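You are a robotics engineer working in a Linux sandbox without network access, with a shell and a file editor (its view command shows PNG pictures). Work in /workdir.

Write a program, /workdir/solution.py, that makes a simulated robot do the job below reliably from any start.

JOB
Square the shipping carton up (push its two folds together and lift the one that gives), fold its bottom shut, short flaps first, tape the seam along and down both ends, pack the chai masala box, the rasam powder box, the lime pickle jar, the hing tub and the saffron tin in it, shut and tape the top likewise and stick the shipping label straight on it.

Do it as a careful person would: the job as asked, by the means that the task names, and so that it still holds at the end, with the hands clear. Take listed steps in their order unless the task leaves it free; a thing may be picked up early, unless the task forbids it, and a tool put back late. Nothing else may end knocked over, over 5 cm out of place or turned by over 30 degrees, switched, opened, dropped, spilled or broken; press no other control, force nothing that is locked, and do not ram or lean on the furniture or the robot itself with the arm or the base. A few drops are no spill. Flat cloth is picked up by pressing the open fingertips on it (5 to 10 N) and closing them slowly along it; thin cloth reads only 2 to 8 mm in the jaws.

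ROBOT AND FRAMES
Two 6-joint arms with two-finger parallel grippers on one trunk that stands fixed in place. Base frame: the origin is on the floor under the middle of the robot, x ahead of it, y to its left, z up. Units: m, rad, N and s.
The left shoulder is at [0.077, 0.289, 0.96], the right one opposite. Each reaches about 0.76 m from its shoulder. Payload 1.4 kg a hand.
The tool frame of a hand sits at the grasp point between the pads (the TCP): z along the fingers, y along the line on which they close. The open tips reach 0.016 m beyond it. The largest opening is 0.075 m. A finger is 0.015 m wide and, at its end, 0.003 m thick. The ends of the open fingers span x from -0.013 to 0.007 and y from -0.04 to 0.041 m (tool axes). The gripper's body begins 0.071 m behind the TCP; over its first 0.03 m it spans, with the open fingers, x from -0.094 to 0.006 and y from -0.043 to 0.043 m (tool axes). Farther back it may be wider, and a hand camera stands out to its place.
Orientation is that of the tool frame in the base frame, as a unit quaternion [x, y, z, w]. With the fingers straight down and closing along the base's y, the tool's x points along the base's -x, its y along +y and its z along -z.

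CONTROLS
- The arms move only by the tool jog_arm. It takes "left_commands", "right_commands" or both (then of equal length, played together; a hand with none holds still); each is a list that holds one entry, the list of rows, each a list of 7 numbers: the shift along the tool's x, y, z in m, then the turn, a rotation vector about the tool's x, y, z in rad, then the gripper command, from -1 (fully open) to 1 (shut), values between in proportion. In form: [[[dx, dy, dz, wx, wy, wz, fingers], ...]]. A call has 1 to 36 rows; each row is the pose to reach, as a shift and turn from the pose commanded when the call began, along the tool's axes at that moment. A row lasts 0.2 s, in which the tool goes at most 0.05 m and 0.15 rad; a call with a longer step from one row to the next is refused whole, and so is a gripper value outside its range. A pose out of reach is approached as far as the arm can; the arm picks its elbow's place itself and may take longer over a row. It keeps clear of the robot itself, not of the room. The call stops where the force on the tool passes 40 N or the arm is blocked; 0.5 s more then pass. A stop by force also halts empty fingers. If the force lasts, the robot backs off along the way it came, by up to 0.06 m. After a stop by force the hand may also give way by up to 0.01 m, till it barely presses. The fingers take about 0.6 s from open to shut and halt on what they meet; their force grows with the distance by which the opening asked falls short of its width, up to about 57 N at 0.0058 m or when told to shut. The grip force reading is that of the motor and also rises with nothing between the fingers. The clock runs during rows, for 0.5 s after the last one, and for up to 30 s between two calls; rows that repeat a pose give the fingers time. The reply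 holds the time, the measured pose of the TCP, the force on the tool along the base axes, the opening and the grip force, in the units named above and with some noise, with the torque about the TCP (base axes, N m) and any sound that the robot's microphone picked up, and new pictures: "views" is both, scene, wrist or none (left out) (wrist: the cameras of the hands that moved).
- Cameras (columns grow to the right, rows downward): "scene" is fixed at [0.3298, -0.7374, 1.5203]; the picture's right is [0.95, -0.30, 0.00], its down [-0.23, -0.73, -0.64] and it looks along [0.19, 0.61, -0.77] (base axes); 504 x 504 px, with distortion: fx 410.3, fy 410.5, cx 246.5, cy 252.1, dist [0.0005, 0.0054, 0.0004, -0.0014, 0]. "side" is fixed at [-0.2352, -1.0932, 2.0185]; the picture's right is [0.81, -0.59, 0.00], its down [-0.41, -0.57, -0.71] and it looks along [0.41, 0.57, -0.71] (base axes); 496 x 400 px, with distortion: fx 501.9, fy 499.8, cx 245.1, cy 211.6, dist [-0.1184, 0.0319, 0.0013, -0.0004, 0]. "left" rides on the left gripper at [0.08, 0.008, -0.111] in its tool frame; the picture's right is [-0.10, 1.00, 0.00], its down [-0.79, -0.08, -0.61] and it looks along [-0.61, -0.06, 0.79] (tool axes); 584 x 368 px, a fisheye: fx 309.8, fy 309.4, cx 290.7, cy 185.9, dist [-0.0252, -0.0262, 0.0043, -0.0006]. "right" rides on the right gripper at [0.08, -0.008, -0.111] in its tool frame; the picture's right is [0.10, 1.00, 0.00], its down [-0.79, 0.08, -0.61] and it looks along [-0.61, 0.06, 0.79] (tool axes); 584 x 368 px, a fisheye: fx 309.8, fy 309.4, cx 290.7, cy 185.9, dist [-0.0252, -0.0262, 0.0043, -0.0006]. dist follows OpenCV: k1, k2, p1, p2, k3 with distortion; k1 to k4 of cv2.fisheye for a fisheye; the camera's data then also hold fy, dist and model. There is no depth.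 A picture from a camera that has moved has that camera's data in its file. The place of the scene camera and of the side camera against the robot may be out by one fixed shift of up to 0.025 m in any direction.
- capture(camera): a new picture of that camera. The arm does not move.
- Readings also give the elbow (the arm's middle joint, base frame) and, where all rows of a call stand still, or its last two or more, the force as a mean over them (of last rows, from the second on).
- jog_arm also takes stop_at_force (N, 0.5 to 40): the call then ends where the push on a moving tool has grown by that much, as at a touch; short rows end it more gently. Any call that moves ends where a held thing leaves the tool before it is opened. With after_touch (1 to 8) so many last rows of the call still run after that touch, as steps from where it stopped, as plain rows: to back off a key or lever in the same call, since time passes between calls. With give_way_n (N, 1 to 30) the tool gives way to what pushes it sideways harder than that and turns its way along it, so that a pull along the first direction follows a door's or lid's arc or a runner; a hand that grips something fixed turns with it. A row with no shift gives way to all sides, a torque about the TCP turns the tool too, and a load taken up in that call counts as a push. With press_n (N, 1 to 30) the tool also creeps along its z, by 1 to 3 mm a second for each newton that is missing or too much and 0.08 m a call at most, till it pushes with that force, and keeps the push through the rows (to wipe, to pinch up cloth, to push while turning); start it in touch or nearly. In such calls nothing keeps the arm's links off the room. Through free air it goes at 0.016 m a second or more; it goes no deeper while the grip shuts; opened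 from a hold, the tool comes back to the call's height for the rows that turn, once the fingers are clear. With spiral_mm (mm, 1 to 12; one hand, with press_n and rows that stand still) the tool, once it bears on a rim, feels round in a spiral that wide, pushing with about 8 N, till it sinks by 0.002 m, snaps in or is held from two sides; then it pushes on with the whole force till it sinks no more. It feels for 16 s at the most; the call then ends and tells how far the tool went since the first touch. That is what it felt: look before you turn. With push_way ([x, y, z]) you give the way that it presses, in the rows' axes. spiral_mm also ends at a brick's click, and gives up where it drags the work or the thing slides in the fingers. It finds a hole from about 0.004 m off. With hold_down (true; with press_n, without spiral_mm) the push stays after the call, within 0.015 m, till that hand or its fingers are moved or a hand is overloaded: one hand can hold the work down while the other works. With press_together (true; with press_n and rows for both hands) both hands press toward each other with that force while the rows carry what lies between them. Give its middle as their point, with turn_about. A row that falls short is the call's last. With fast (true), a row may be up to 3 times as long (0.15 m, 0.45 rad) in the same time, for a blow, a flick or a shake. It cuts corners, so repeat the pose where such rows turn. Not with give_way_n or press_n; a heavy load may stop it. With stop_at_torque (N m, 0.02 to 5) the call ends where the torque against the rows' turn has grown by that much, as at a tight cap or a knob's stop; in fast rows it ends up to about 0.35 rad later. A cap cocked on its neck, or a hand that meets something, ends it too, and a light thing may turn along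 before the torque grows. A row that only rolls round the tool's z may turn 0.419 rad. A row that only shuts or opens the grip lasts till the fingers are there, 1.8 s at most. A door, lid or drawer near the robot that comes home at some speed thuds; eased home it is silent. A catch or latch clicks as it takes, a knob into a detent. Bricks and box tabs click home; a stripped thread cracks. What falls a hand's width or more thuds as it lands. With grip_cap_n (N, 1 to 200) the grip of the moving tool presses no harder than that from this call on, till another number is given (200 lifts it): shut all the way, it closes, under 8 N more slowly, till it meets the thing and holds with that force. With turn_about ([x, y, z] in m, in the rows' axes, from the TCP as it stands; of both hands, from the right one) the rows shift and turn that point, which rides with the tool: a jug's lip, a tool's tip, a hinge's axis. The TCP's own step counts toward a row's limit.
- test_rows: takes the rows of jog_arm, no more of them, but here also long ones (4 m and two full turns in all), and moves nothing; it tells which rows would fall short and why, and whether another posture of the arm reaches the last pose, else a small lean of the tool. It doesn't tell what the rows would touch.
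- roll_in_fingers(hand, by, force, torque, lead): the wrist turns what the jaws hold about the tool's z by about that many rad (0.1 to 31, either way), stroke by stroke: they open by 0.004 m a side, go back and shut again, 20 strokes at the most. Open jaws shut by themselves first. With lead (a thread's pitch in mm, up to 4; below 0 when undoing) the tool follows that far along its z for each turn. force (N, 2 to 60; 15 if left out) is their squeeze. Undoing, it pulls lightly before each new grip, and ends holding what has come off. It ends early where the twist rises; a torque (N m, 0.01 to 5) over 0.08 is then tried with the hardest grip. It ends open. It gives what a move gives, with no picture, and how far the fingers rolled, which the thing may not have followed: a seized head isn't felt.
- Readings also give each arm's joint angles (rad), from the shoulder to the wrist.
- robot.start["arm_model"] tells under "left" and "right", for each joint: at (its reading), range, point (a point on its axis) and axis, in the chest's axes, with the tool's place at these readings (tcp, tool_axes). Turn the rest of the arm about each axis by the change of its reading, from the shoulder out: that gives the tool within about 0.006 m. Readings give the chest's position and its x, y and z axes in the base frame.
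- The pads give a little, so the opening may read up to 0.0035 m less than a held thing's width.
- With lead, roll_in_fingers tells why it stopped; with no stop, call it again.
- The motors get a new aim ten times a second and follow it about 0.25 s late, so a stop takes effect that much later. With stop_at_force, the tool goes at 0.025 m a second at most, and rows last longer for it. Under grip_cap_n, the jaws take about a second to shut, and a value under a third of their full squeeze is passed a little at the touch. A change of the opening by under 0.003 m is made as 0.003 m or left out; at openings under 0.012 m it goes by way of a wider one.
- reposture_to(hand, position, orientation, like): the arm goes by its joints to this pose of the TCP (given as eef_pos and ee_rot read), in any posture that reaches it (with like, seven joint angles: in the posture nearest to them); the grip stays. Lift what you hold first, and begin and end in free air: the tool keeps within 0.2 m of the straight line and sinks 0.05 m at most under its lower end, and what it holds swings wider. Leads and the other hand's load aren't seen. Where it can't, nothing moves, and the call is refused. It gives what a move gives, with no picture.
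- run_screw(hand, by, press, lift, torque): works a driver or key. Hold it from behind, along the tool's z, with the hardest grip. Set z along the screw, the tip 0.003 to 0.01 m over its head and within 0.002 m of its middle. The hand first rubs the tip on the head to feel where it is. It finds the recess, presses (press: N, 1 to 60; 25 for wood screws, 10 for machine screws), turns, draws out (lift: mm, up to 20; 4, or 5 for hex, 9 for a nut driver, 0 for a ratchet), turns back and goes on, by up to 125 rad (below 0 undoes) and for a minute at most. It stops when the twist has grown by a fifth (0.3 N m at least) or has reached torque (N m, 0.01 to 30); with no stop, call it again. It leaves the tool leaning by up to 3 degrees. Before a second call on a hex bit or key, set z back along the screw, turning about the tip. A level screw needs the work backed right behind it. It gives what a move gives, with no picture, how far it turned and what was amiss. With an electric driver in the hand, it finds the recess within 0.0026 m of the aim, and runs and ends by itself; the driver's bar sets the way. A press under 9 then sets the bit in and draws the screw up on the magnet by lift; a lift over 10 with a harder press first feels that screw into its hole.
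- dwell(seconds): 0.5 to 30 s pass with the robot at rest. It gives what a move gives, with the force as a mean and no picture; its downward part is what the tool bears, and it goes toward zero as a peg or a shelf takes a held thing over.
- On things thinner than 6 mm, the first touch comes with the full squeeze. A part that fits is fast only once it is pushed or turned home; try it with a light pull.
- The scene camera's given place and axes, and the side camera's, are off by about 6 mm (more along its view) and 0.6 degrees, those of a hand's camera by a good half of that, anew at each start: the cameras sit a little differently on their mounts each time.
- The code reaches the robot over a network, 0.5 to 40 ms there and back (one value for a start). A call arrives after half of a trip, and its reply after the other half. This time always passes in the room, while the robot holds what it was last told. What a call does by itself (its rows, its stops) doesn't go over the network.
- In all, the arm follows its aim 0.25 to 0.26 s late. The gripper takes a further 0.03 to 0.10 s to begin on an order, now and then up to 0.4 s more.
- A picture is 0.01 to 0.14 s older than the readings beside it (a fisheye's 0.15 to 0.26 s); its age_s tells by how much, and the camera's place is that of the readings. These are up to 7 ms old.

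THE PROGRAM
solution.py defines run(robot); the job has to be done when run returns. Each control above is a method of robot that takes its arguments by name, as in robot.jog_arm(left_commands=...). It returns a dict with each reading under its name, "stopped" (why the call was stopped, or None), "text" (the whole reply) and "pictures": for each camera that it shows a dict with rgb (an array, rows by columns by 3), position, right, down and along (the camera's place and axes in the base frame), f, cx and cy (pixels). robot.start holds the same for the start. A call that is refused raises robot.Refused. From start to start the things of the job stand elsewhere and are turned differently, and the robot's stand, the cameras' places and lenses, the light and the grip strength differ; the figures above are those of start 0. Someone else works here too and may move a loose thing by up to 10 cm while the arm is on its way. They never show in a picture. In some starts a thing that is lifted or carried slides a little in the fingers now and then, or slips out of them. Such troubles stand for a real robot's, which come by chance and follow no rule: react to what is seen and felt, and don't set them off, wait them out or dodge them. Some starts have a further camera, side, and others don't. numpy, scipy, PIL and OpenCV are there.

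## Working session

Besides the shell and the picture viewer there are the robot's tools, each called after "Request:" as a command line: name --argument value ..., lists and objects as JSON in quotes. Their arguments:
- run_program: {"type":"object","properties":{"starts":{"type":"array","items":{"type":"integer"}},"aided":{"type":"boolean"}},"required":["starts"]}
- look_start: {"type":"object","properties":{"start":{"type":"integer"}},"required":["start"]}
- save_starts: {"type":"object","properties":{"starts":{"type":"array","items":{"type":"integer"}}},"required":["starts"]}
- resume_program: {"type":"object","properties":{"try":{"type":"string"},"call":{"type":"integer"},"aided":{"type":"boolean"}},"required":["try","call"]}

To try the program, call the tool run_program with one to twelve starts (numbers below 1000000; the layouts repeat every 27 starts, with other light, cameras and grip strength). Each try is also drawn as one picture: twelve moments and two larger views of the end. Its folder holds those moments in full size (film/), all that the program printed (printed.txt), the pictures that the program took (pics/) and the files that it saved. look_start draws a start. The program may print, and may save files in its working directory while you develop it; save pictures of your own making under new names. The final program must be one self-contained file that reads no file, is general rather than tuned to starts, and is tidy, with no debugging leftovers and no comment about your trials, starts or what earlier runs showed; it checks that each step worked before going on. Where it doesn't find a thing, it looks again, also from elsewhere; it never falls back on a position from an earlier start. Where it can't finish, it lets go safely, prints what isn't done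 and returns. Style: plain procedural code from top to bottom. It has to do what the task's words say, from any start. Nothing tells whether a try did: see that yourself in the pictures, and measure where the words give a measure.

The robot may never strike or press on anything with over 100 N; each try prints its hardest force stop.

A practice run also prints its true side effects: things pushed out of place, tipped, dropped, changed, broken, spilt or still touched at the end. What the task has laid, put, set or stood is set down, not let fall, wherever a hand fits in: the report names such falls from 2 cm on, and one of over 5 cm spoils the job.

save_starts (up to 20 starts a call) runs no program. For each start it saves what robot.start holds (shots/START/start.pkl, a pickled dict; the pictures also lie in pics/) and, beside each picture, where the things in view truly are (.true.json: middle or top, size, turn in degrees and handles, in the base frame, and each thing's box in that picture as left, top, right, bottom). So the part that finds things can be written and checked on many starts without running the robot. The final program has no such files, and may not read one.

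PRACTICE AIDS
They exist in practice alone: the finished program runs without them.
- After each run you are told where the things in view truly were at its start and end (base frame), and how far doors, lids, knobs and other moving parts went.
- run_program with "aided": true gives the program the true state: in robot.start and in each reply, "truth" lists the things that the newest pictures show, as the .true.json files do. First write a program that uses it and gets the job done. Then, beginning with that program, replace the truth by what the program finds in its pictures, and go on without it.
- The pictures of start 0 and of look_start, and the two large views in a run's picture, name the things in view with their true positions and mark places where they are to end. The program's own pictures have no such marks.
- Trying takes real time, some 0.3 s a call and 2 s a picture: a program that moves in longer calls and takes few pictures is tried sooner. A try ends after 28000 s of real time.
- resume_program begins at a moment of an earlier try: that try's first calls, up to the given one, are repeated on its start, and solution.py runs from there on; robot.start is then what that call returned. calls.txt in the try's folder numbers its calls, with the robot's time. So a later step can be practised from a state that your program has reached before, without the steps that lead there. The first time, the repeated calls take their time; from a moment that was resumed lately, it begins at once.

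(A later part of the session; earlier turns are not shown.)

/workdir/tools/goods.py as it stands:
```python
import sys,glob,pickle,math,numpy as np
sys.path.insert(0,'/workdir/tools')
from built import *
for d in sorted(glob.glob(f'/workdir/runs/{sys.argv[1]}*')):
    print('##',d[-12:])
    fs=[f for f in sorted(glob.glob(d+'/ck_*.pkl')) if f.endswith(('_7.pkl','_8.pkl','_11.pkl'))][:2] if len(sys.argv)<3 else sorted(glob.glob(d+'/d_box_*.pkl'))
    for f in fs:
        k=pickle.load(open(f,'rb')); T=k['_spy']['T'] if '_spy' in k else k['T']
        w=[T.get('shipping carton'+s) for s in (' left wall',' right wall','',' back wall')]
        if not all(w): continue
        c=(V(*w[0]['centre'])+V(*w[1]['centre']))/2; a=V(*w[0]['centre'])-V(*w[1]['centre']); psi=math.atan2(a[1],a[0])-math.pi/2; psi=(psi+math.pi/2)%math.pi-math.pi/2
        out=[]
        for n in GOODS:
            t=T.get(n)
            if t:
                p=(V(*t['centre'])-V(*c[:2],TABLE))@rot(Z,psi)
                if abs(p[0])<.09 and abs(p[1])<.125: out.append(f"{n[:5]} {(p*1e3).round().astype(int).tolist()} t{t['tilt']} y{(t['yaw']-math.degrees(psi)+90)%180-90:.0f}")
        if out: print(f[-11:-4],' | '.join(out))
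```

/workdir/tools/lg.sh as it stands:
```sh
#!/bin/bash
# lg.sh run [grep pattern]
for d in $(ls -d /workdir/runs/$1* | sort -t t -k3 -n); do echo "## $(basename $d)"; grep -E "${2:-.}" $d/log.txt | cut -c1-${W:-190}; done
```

Request:
run_program --starts '[29,49,31,35]' --aided true

```text
start 29: the program ran to its end; ended at 1073 s after 629 calls; force stops 0; side effects: none; picture: runs/121_start29/film.png
truly, at the start (base frame, m): shipping carton middle [0.519, -0.119, 0.742], turned -86.0 degrees; chai masala box middle [0.431, 0.084, 0.777], turned 36.0 degrees; shipping carton inside top [0.474, -0.122, 0.828], turned -86.0 degrees; rasam powder box middle [0.422, 0.261, 0.777], turned 152.0 degrees; lime pickle jar middle [0.55, 0.096, 0.775], turned -81.0 degrees; hing tub middle [0.406, 0.172, 0.771], turned -52.0 degrees; saffron tin middle [0.601, 0.257, 0.758], turned 115.0 degrees; shipping label middle [0.686, 0.109, 0.815], turned -65.0 degrees; shipping carton left bottom flap middle [0.427, -0.091, 0.749], turned to 0.0 degrees (shut 90.0, open 0.0); shipping carton front bottom flap middle [0.425, -0.126, 0.742], turned to 0.0 degrees (shut 90.0, open 0.0); shipping carton left wall middle [0.516, -0.084, 0.749], turned to 2.0 degrees (shut 90.0, open 0.0); shipping carton back bottom flap middle [0.438, -0.295, 0.752], turned to 0.0 degrees (shut 90.0, open 0.0); shipping carton right bottom flap middle [0.444, -0.33, 0.745], turned to -0.0 degrees (shut 90.0, open 0.0); shipping carton back wall middle [0.531, -0.289, 0.752], turned to 178.0 degrees (shut 90.0, open 0.0); shipping carton left top flap middle [0.606, -0.078, 0.749], turned to 0.0 degrees (shut 90.0, open 0.0); shipping carton right wall middle [0.534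, -0.324, 0.745], turned to 2.0 degrees (shut 90.0, open 0.0)
truly, at the end (base frame, m): shipping carton middle [0.494, -0.062, 0.792], turned -44.0 degrees; shipping label middle [0.465, -0.104, 0.845], turned -133.0 degrees; shipping carton left top flap middle [0.38, -0.07, 0.839], turned to 89.8 degrees (shut 90.0, open 0.0); shipping carton left wall middle [0.348, -0.04, 0.792], turned to 88.3 degrees (shut 90.0, open 0.0); shipping carton back wall middle [0.376, -0.189, 0.792], turned to 91.7 degrees (shut 90.0, open 0.0); shipping carton back top flap middle [0.407, -0.158, 0.843], turned to 89.9 degrees (shut 90.0, open 0.0); shipping carton front top flap middle [0.464, -0.093, 0.843], turned to 90.1 degrees (shut 90.0, open 0.0); shipping carton right top flap middle [0.491, -0.181, 0.839], turned to 89.8 degrees (shut 90.0, open 0.0); shipping carton back bottom flap middle [0.407, -0.158, 0.742], turned to 90.0 degrees (shut 90.0, open 0.0); shipping carton right wall middle [0.522, -0.211, 0.792], turned to 88.3 degrees (shut 90.0, open 0.0)
truly, parts that move: shipping carton left bottom flap turns from 90 (shut) to 0 (open) degrees: 0 at the start, 0 to 98.9 on the way, 89.7 at the end; shipping carton front bottom flap turns from 90 (shut) to 0 (open) degrees: 0 at the start, -1.5 to 90.3 on the way, 90 at the end; shipping carton left wall turns from 90 (shut) to 0 (open) degrees: 2 at the start, 2 to 108.1 on the way, 88.3 at the end; shipping carton back bottom flap turns from 90 (shut) to 0 (open) degrees: 0 at the start, -21.2 to 90.3 on the way, 90 at the end; shipping carton right bottom flap turns from 90 (shut) to 0 (open) degrees: -0 at the start, -0.6 to 100.5 on the way, 89.7 at the end; shipping carton back wall turns from 90 (shut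) to 0 (open) degrees: 178 at the start, 45 to 178 on the way, 91.7 at the end; shipping carton left top flap turns from 90 (shut) to 0 (open) degrees: 0 at the start, -0.2 to 96.4 on the way, 89.8 at the end; shipping carton right wall turns from 90 (shut) to 0 (open) degrees: 2 at the start, 2 to 135 on the way, 88.3 at the end

start 49: the program ran to its end; ended at 1085 s after 639 calls; force stops 1, the hardest at 40 N; side effects: none; picture: runs/121_start49/film.png
truly, at the start (base frame, m): chai masala box middle [0.407, 0.255, 0.777], turned -69.0 degrees; shipping carton inside top [0.509, -0.139, 0.828], turned -114.0 degrees; rasam powder box middle [0.394, 0.112, 0.777], turned -106.0 degrees; lime pickle jar middle [0.47, 0.076, 0.775], turned 149.0 degrees; hing tub middle [0.511, 0.164, 0.771], turned 150.0 degrees; saffron tin middle [0.588, 0.261, 0.758], turned -157.0 degrees; shipping label middle [0.671, 0.101, 0.815], turned -112.0 degrees; shipping carton back bottom flap middle [0.394, -0.274, 0.752], turned to 0.0 degrees (shut 90.0, open 0.0); shipping carton front bottom flap middle [0.464, -0.119, 0.742], turned to 0.0 degrees (shut 90.0, open 0.0); shipping carton right bottom flap middle [0.383, -0.308, 0.745], turned to -0.0 degrees (shut 90.0, open 0.0); shipping carton left bottom flap middle [0.482, -0.089, 0.749], turned to 0.0 degrees (shut 90.0, open 0.0); shipping carton back wall middle [0.48, -0.312, 0.752], turned to 178.0 degrees (shut 90.0, open 0.0); shipping carton right wall middle [0.465, -0.345, 0.745], turned to 2.0 degrees (shut 90.0, open 0.0); shipping carton left wall middle [0.564, -0.125, 0.749], turned to 2.0 degrees (shut 90.0, open 0.0); shipping carton back top flap middle [0.566, -0.351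, 0.752], turned to 0.0 degrees (shut 90.0, open 0.0); shipping carton right top flap middle [0.548, -0.381, 0.745], turned to -0.0 degrees (shut 90.0, open 0.0)
truly, at the end (base frame, m): shipping carton middle [0.499, -0.069, 0.792], turned -50.0 degrees; shipping label middle [0.456, -0.093, 0.845], turned -142.0 degrees; shipping carton left top flap middle [0.381, -0.065, 0.839], turned to 89.8 degrees (shut 90.0, open 0.0); shipping carton left wall middle [0.353, -0.032, 0.792], turned to 90.2 degrees (shut 90.0, open 0.0); shipping carton back top flap middle [0.398, -0.153, 0.843], turned to 89.9 degrees (shut 90.0, open 0.0); shipping carton back wall middle [0.365, -0.181, 0.792], turned to 89.8 degrees (shut 90.0, open 0.0); shipping carton front top flap middle [0.466, -0.097, 0.843], turned to 90.1 degrees (shut 90.0, open 0.0); shipping carton right top flap middle [0.483, -0.185, 0.839], turned to 89.8 degrees (shut 90.0, open 0.0); shipping carton back bottom flap middle [0.398, -0.153, 0.742], turned to 90.0 degrees (shut 90.0, open 0.0); shipping carton right wall middle [0.511, -0.218, 0.792], turned to 90.2 degrees (shut 90.0, open 0.0)
truly, parts that move: shipping carton back bottom flap turns from 90 (shut) to 0 (open) degrees: 0 at the start, -26.1 to 90.3 on the way, 90 at the end; shipping carton front bottom flap turns from 90 (shut) to 0 (open) degrees: 0 at the start, -1.5 to 90.3 on the way, 90 at the end; shipping carton right bottom flap turns from 90 (shut) to 0 (open) degrees: -0 at the start, -0 to 98 on the way, 89.7 at the end; shipping carton left bottom flap turns from 90 (shut) to 0 (open) degrees: 0 at the start, 0 to 97 on the way, 89.7 at the end; shipping carton back wall turns from 90 (shut) to 0 (open) degrees: 178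 at the start, 45 to 178 on the way, 89.8 at the end; shipping carton right wall turns from 90 (shut) to 0 (open) degrees: 2 at the start, 2 to 135 on the way, 90.2 at the end; shipping carton left wall turns from 90 (shut) to 0 (open) degrees: 2 at the start, 2 to 105.2 on the way, 90.2 at the end; shipping carton back top flap turns from 90 (shut) to 0 (open) degrees: 0 at the start, -1 to 90.3 on the way, 89.9 at the end

start 31: the program ran to its end; ended at 1063 s after 624 calls; force stops 0; side effects: none; picture: runs/121_start31/film.png
truly, at the start (base frame, m): chai masala box middle [0.364, 0.266, 0.777], turned 100.0 degrees; shipping carton inside top [0.467, -0.075, 0.828], turned -103.0 degrees; rasam powder box middle [0.448, 0.155, 0.777], turned 36.0 degrees; lime pickle jar middle [0.366, 0.034, 0.775], turned -61.0 degrees; hing tub middle [0.32, 0.184, 0.771], turned 162.0 degrees; saffron tin middle [0.498, 0.399, 0.758], turned -163.0 degrees; shipping label middle [0.591, 0.217, 0.815], turned -65.0 degrees; shipping carton front bottom flap middle [0.419, -0.064, 0.742], turned to 0.0 degrees (shut 90.0, open 0.0); shipping carton left bottom flap middle [0.431, -0.031, 0.749], turned to 0.0 degrees (shut 90.0, open 0.0); shipping carton back bottom flap middle [0.38, -0.229, 0.752], turned to 0.0 degrees (shut 90.0, open 0.0); shipping carton right bottom flap middle [0.375, -0.264, 0.745], turned to -0.0 degrees (shut 90.0, open 0.0); shipping carton left wall middle [0.518, -0.052, 0.749], turned to 2.0 degrees (shut 90.0, open 0.0); label feeder middle [0.614, 0.227, 0.777], turned -65.0 degrees; shipping carton back wall middle [0.471, -0.251, 0.752], turned to 178.0 degrees (shut 90.0, open 0.0); shipping carton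 right wall middle [0.463, -0.285, 0.745], turned to 2.0 degrees (shut 90.0, open 0.0); shipping carton left top flap middle [0.606, -0.072, 0.749], turned to 0.0 degrees (shut 90.0, open 0.0)
truly, at the end (base frame, m): shipping carton middle [0.481, -0.065, 0.792], turned -49.0 degrees; shipping label middle [0.439, -0.085, 0.845], turned -142.0 degrees; shipping carton left top flap middle [0.361, -0.062, 0.839], turned to 89.9 degrees (shut 90.0, open 0.0); shipping carton left wall middle [0.334, -0.028, 0.792], turned to 91.7 degrees (shut 90.0, open 0.0); shipping carton back top flap middle [0.379, -0.147, 0.843], turned to 90.0 degrees (shut 90.0, open 0.0); shipping carton back wall middle [0.346, -0.175, 0.792], turned to 88.3 degrees (shut 90.0, open 0.0); shipping carton front top flap middle [0.448, -0.094, 0.843], turned to 90.2 degrees (shut 90.0, open 0.0); shipping carton right top flap middle [0.466, -0.179, 0.839], turned to 89.9 degrees (shut 90.0, open 0.0); shipping carton back bottom flap middle [0.379, -0.147, 0.742], turned to 90.0 degrees (shut 90.0, open 0.0); shipping carton right wall middle [0.493, -0.213, 0.792], turned to 91.7 degrees (shut 90.0, open 0.0); red tape gun middle [0.476, -0.47, 0.769], turned 4.0 degrees; label feeder middle [0.615, 0.227, 0.777], turned -65.0 degrees
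truly, parts that move: shipping carton front bottom flap turns from 90 (shut) to 0 (open) degrees: 0 at the start, -1.5 to 90.3 on the way, 90 at the end; shipping carton left bottom flap turns from 90 (shut) to 0 (open) degrees: 0 at the start, 0 to 95.8 on the way, 89.7 at the end; shipping carton back bottom flap turns from 90 (shut) to 0 (open) degrees: 0 at the start, -24 to 90.3 on the way, 90 at the end; shipping carton right bottom flap turns from 90 (shut) to 0 (open) degrees: -0 at the start, -0.6 to 98.4 on the way, 89.7 at the end; shipping carton left wall turns from 90 (shut) to 0 (open) degrees: 2 at the start, 2 to 100.2 on the way, 91.7 at the end; shipping carton back wall turns from 90 (shut) to 0 (open) degrees: 178 at the start, 45 to 178 on the way, 88.3 at the end; shipping carton right wall turns from 90 (shut) to 0 (open) degrees: 2 at the start, 2 to 135 on the way, 91.7 at the end; shipping carton left top flap turns from 90 (shut) to 0 (open) degrees: 0 at the start, -2.1 to 96.2 on the way, 89.9 at the end

start 35: the program ran to its end; ended at 1033 s after 614 calls; force stops 0; side effects: none; picture: runs/121_start35/film.png
truly, at the start (base frame, m): shipping carton middle [0.421, -0.12, 0.742], turned -69.0 degrees; chai masala box middle [0.416, 0.13, 0.777], turned 86.0 degrees; shipping carton inside top [0.379, -0.136, 0.828], turned -69.0 degrees; rasam powder box middle [0.322, 0.211, 0.777], turned 87.0 degrees; lime pickle jar middle [0.4, 0.346, 0.775], turned -21.0 degrees; hing tub middle [0.446, 0.233, 0.771], turned 158.0 degrees; saffron tin middle [0.494, 0.325, 0.758], turned 98.0 degrees; shipping label middle [0.585, 0.163, 0.815], turned -117.0 degrees; shipping carton left bottom flap middle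 [0.324, -0.119, 0.749], turned to 0.0 degrees (shut 90.0, open 0.0); shipping carton front bottom flap middle [0.333, -0.153, 0.742], turned to 0.0 degrees (shut 90.0, open 0.0); shipping carton left wall middle [0.409, -0.087, 0.749], turned to 2.0 degrees (shut 90.0, open 0.0); shipping carton left top flap middle [0.493, -0.055, 0.749], turned to 0.0 degrees (shut 90.0, open 0.0); shipping carton front top flap middle [0.509, -0.087, 0.742], turned to 0.0 degrees (shut 90.0, open 0.0); shipping carton back bottom flap middle [0.393, -0.312, 0.752], turned to 0.0 degrees (shut 90.0, open 0.0); shipping carton back wall middle [0.481, -0.279, 0.752], turned to 178.0 degrees (shut 90.0, open 0.0); shipping carton right wall middle [0.494, -0.312, 0.745], turned to 2.0 degrees (shut 90.0, open 0.0)
truly, at the end (base frame, m): shipping carton middle [0.498, -0.064, 0.792], turned -48.0 degrees; shipping label middle [0.466, -0.089, 0.845], turned -138.0 degrees; shipping carton left top flap middle [0.38, -0.064, 0.839], turned to 89.9 degrees (shut 90.0, open 0.0); shipping carton left wall middle [0.351, -0.031, 0.792], turned to 90.9 degrees (shut 90.0, open 0.0); shipping carton back top flap middle [0.4, -0.15, 0.843], turned to 90.0 degrees (shut 90.0, open 0.0); shipping carton back wall middle [0.368, -0.179, 0.792], turned to 89.1 degrees (shut 90.0, open 0.0); shipping carton front top flap middle [0.467, -0.093, 0.843], turned to 90.2 degrees (shut 90.0, open 0.0); shipping carton right top flap middle [0.487, -0.179, 0.839], turned to 89.9 degrees (shut 90.0, open 0.0); red tape gun middle [0.446, -0.48, 0.769], turned 9.0 degrees; shipping carton right wall middle [0.515, -0.212, 0.792], turned to 90.9 degrees (shut 90.0, open 0.0); label feeder middle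 [0.608, 0.151, 0.777], turned -117.0 degrees
truly, parts that move: shipping carton left bottom flap turns from 90 (shut) to 0 (open) degrees: 0 at the start, 0 to 95.5 on the way, 89.7 at the end; shipping carton front bottom flap turns from 90 (shut) to 0 (open) degrees: 0 at the start, -1.5 to 90.1 on the way, 90 at the end; shipping carton left wall turns from 90 (shut) to 0 (open) degrees: 2 at the start, 2 to 104.7 on the way, 90.9 at the end; shipping carton left top flap turns from 90 (shut) to 0 (open) degrees: 0 at the start, -0.2 to 94.9 on the way, 89.9 at the end; shipping carton front top flap turns from 90 (shut) to 0 (open) degrees: 0 at the start, -0.7 to 90.3 on the way, 90.2 at the end; shipping carton back bottom flap turns from 90 (shut) to 0 (open) degrees: 0 at the start, -25.6 to 90.3 on the way, 90 at the end; shipping carton back wall turns from 90 (shut) to 0 (open) degrees: 178 at the start, 45 to 178 on the way, 89.1 at the end; shipping carton right wall turns from 90 (shut) to 0 (open) degrees: 2 at the start, 2 to 135 on the way, 90.9 at the end
```

```bash
cd /workdir; for s in 29 49 31 35; do echo "### $s"; W=170 tools/lg.sh 121_start$s 'TROUBLE|CRASH|stopped|thud|refused|route|laid|gone|label (vuz)' | grep -v "row 6\|^##" ; python3 tools/goods.py 121_start$s | tail -1; done; grep -B4 -A3 "passed its limit" runs/121_start49/log.txt | cut -c1-200;  grep -c seed /tmp/rand.txt; grep -B3 "TROUBLE\|route" /tmp/rand.txt | grep -v "clear\|gun way" | cut -c1-260 | tail -40
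```

```text
### 29
[265 463s]    laid True -++++  +++++++++++++++++++++++++++++++- ++ ++++++++++++++++++++++
[550 952s]    laid True +      ++++++++++++++++++++++++++++++++    ++++++++++++++++++++++
[610 1046s]      label vuz [36. -7. 53.] turn 1 tilt 0
29/ck_7 hing  [-32, -92, 38] t0 y53 | saffr [25, -87, 25] t0 y-33 | lime  [-3, -25, 41] t6 y50 | chai  [28, 85, 45] t0 y86 | rasam [-29, 82, 45] t0 y-90
### 49
[38 70s]    >> stopped in row 5 (right hand): the arm was blocked; the commanded pose is now the measured one [-0.3, -0.1, -0.7] [0.6, -1.2, -2.5]
[112 176s]    >> stopped in row 9 (right hand): the force on the tool passed its limit at 40 N (the readings are from after the stop); the commande [0.8, 0.1, 0.5] [2.4, 
[267 464s]    laid True -++    +++++++++++++++++++++++++++++++-    ++++++++++++++++++++++
[332 586s]    gone hing tub
[566 968s]    laid True +++     +++++++++++++++++++++++++++++++    ++++++++++++++++++++++
[620 1056s]      label vuz [39.  9. 53.] turn -2 tilt 0
49/ck_7 hing  [-27, -85, 38] t0 y76 | saffr [25, -80, 25] t0 y-14 | lime  [-3, -26, 41] t6 y-66 | chai  [30, 91, 45] t0 y85 | rasam [-30, 77, 45] t0 y-89
### 31
[250 447s]    laid True        ++++++++++++++++++++++++++++++--    ++++++++++++++++++++++
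[548 946s]    laid True        ++++++++++++++++++++++++++++++++    ++++++++++++++++++++++
[605 1036s]      label vuz [43. 10. 53.] turn -3 tilt 0
31/ck_7 hing  [-23, -81, 38] t0 y16 | saffr [33, -93, 25] t0 y-79 | lime  [-4, -27, 41] t7 y88 | chai  [25, 79, 45] t0 y-88 | rasam [-35, 89, 45] t0 y-87
### 35
[265 462s]    laid True -       ++++++++++++++++++++++++++++++-    ++++++++++++++++++++++
[317 566s]    gone lime pickle jar
[538 916s]    laid True        ++++++++++++++++++++++++++++++++    ++++++++++++++++++++++
[596 1007s]      label vuz [46.  2. 53.] turn 0 tilt 0
35/ck_7 hing  [-30, -79, 38] t0 y-79 | saffr [28, -85, 25] t0 y-79 | lime  [-6, -25, 41] t6 y-88 | chai  [34, 74, 45] t0 y86 | rasam [-25, 80, 45] t0 y-87
[102 152s]      err rasam powder box [ 1. -2.] -1 tilt 0
[109 168s]    crack 29 0.398 0.003 0.04
[110 171s]    60 0.357
[111 173s]    94 [-0.  1.  4.] [-2.  0.  0.]
[112 176s]    >> stopped in row 9 (right hand): the force on the tool passed its limit at 40 N (the readings are from after the stop); the commande [0.8, 0.1, 0.5] [2.4, 0.6, 3.5]
[115 178s]    99 [4. 5. 4.] [-5.  0.  3.]
[118 185s]    138 [5. 5. 0.]
[125 194s]    lookout [-5. -0. -7.] [-0.  0. -1.]
138
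seed 22 10 [ 0.445 -0.32 ] [ 0.412 -0.175] 435s | 0:grip_gun/r handle-14, 4:grip_gun/r handle-13, 4:roll_wall/r mast-2, 4:roll_top/r mast-4 | eased 3:fold_short/r=8 5:flip/r=5
      TROUBLE the chai masala box cannot be reached {'hing': [0.38, -0.26, 1.49], 'saff': [0.44, -0.26, -0.07], 'lime': [0.41, -0.21, -0.77], 'chai': [0.66, 0.02, 1.35], 'rasa': [0.44, -0.1, -1.57], 'labe': [0.51, 0.04, 0.21]}
--
seed 51 4 [ 0.47 -0.22] [ 0.428 -0.115] 451s | 0:grip_gun/r handle-13, 4:grip_gun/r handle-13 | eased 3:fold_short/r=5
      TROUBLE the chai masala box cannot be reached {'hing': [0.4, -0.2, -1.07], 'saff': [0.46, -0.2, -1.55], 'lime': [0.42, -0.14, -1.98], 'chai': [0.72, -0.04, 2.05], 'rasa': [0.46, -0.04, -4.92], 'labe': [0.58, 0.22, 0.44]}
--
seed 119 6 [ 0.47 -0.22] [ 0.447 -0.115] 452s | 0:grip_gun/r handle-13, 4:grip_gun/r handle-13 | eased 0:room_for/l=4 3:fold_short/r=5
      TROUBLE the rasam powder box cannot be reached {'hing': [0.42, -0.2, -4.35], 'saff': [0.47, -0.2, 1.71], 'lime': [0.44, -0.15, -3.48], 'chai': [0.48, -0.03, -4.82], 'rasa': [0.72, -0.01, 3.13], 'labe': [0.7, 0.13, 0.03]}
```

```bash
cd /workdir; for d in runs/10[34]_* runs/119_* runs/12[01]_*; do echo "$d $(grep 'pinch label' $d/log.txt | tail -1 | sed 's/.*label//') $(grep 'label seen' $d/log.txt | sed 's/.*seen//' | cut -c1-20) $(grep 'label vuz' $d/log.txt | sed 's/.*vuz//') $(grep 'found label' $d/log.txt | sed 's/.*found label \[//; s/\].*//' | awk '{printf "%.1f ", $3*57.3}') $(grep 'err label' $d/log.txt | sed 's/.*err label//')"; done; sed -n '/found gun/,/ckpt 1 /p' runs/121_start49/log.txt | sed -n 8,22p | cut -c1-160; sed -n 30,46p runs/121_start49/calls.txt
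```

```text
runs/103_start11  (-45, 62, -90) 0.0002 51.3  [39.  1.] -1.2 0.99  [39.  2. 53.] turn -1 tilt 0 20.8 20.8 21.2   [ 2. -4.] 0 tilt 0
runs/103_start19  (-30, 62, 90) 0.0019 53  [42. -3.] -3.6 0.98  [41. -1. 53.] turn -4 tilt 0 36.1 35.6 36.1   [ 3. -3.] 0 tilt 0
runs/103_start23  (-45, 78, -90) 0.0003 57.7  [43. -3.] -1.2 0.98  [41. -1. 53.] turn -2 tilt 0 -1.2 -1.2 -1.2   [ 1. -2.] 0 tilt 0
runs/103_start7  (-45, 62, -90) 0.0002 50.9  [37. -3.] 0.5 0.984  [36. -2. 53.] turn 1 tilt 0 26.7 26.4 27.0   [ 2. -4.] 1 tilt 0
runs/104_start39  (0, 78, -90) 0.0002 57.2  [44.  5.] -1.4 0.98  [43.  7. 53.] turn -2 tilt 0 15.0 15.7 -74.7   [ 5. -3.] 0 tilt 0
runs/104_start43  (-30, 70, -90) 0.0003 57.9  [43. -3.] 1.2 0.994  [42. -3. 53.] turn 1 tilt 0 0.1 -0.1 -0.1   [ 0. -3.] 0 tilt 0
runs/104_start51  (0, 62, 90) 0.0003 51  [38.  5.] -1.9 0.98  [38.  5. 53.] turn -2 tilt 0 3.8 2.9 2.5   [ 1. -2.] 0 tilt 0
runs/104_start64  (-30, 62, -90) 0.0003 52.1   11.7 11.1 11.4   [ 3. -3.] -1 tilt 0
runs/119_start28  (-15, 70, -90) 0.0008 50.3  [39.  6.] -1.9 0.97  [39.  9. 53.] turn -2 tilt 0 -9.1 -8.9 -8.8   [ 5. -6.] 0 tilt 0
runs/119_start32  (0, 78, 90) 0.0004 59.2  [46.  5.] 0.8 0.990  [43.  4. 53.] turn 0 tilt 0 -0.4 -0.4 -0.6   [ 2. -2.] 0 tilt 0
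runs/119_start33    1.6   [ 0. -3.] 0 tilt 0
runs/119_start40  (-15, 78, 90) 0.0002 49.4  [40.  3.] -1.4 0.99  [40.  4. 53.] turn -2 tilt 0 6.9 6.8 6.6   [ 4. -2.] -1 tilt 0
runs/120_start33  (0, 78, -90) 0.0004 51.3   1.3 0.3 3.0   [ 0. -2.] 0 tilt 0
runs/120_start36  (-45, 62, -90) 0.0003 57.1  [40. -5.] -1.3 0.98  [40. -3. 53.] turn -1 tilt 0 28.3 28.3 27.7   [ 1. -3.] 0 tilt 0
runs/120_start47  (-15, 70, 90) 0.0002 59.9  [42.  0.] -1.5 0.99  [41.  2. 53.] turn -2 tilt 0 10.2 9.9 10.0   [-0. -0.] -1 tilt 0
runs/120_start52  (-30, 62, -90) 0.0002 49.8  [40. -2.] 1.1 0.987  [40. -0. 53.] turn 1 tilt 0 18.5 18.9 18.3   [ 2. -3.] -1 tilt 0
runs/121_start29  (-45, 78, -90) 0.0003 51.9  [38. -8.] 1.3 0.985  [36. -7. 53.] turn 1 tilt 0 24.4 23.9 24.5   [ 3. -4.] -1 tilt 0
runs/121_start31  (0, 70, 90) 0.0003 59.4  [44.  6.] -1.2 0.98  [43. 10. 53.] turn -3 tilt 0 25.3 25.4 26.0   [ 3. -1.] 0 tilt 0
runs/121_start35  (-15, 78, -90) 0.0003 49.7  [49.  0.] 0.1 0.990  [46.  2. 53.] turn 0 tilt 0 -29.0 -27.9 -26.6   [-0. -4.] -2 tilt 0
runs/121_start49  (0, 78, 90) 0.0002 57.5  [41.  2.] -1.8 0.97  [39.  9. 53.] turn -2 tilt 0 -22.8 -22.4 -22.5   [ 3. -3.] -1 tilt 0
[27 52s]    found lime pickle jar [ 0.4683  0.0744  0.     -0.0009] 0.89 0.44
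[27 52s]      err lime pickle jar [ 2. -3.]  tilt 0
[27 52s]    found chai masala box [ 0.4053  0.254  -1.2518 -0.0019] 0.96 0.67
[27 52s]      err chai masala box [ 2. -2.] -3 tilt 0
[27 52s]    found rasam powder box [ 0.3923  0.1113  1.3148 -0.0003] 0.98 0.85
[27 52s]      err rasam powder box [ 2. -2.] 2 tilt 0
[27 52s]    found label [ 0.6703  0.0985 -0.398 ] 0.74 0.67
[27 52s]      err label [ 3. -3.] -1 tilt 0
[27 52s]    clear 0.02025 0.0839
[27 52s]    places [ 0.449 -0.24 ] [ 0.44 -0.14] [ 0.439 -0.115] [ 0.43   -0.61    0.5236] [ 0.334  0.36  -0.842]
[27 52s]    gun way 0.025 [ 0.71  0.   -0.71] [0. 1. 0.]
[33 62s]    found gun [ 0.631 -0.607 -0.032] 0.98 0.89
[33 62s]      err gun [-1.  3.] 0 tilt 0
[37 68s]    gripped gun 0.0218 57.1
[38 70s]    >> stopped in row 5 (right hand): the arm was blocked; the commanded pose is now the measured one [-0.3, -0.1, -0.7] [0.6, -1.2, -2.5]
30 62.4 s jog_arm
31 62.5 s capture
32 62.5 s capture
33 62.5 s capture
34 64.6 s jog_arm
35 65.6 s jog_arm
36 66.5 s jog_arm
37 67.9 s jog_arm
38 69.9 s jog_arm
39 70.7 s reposture_to
40 75.7 s jog_arm
41 76.6 s jog_arm
42 77.6 s jog_arm
43 78.7 s jog_arm
44 79.7 s jog_arm
45 80.8 s jog_arm
46 82.0 s jog_arm
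```

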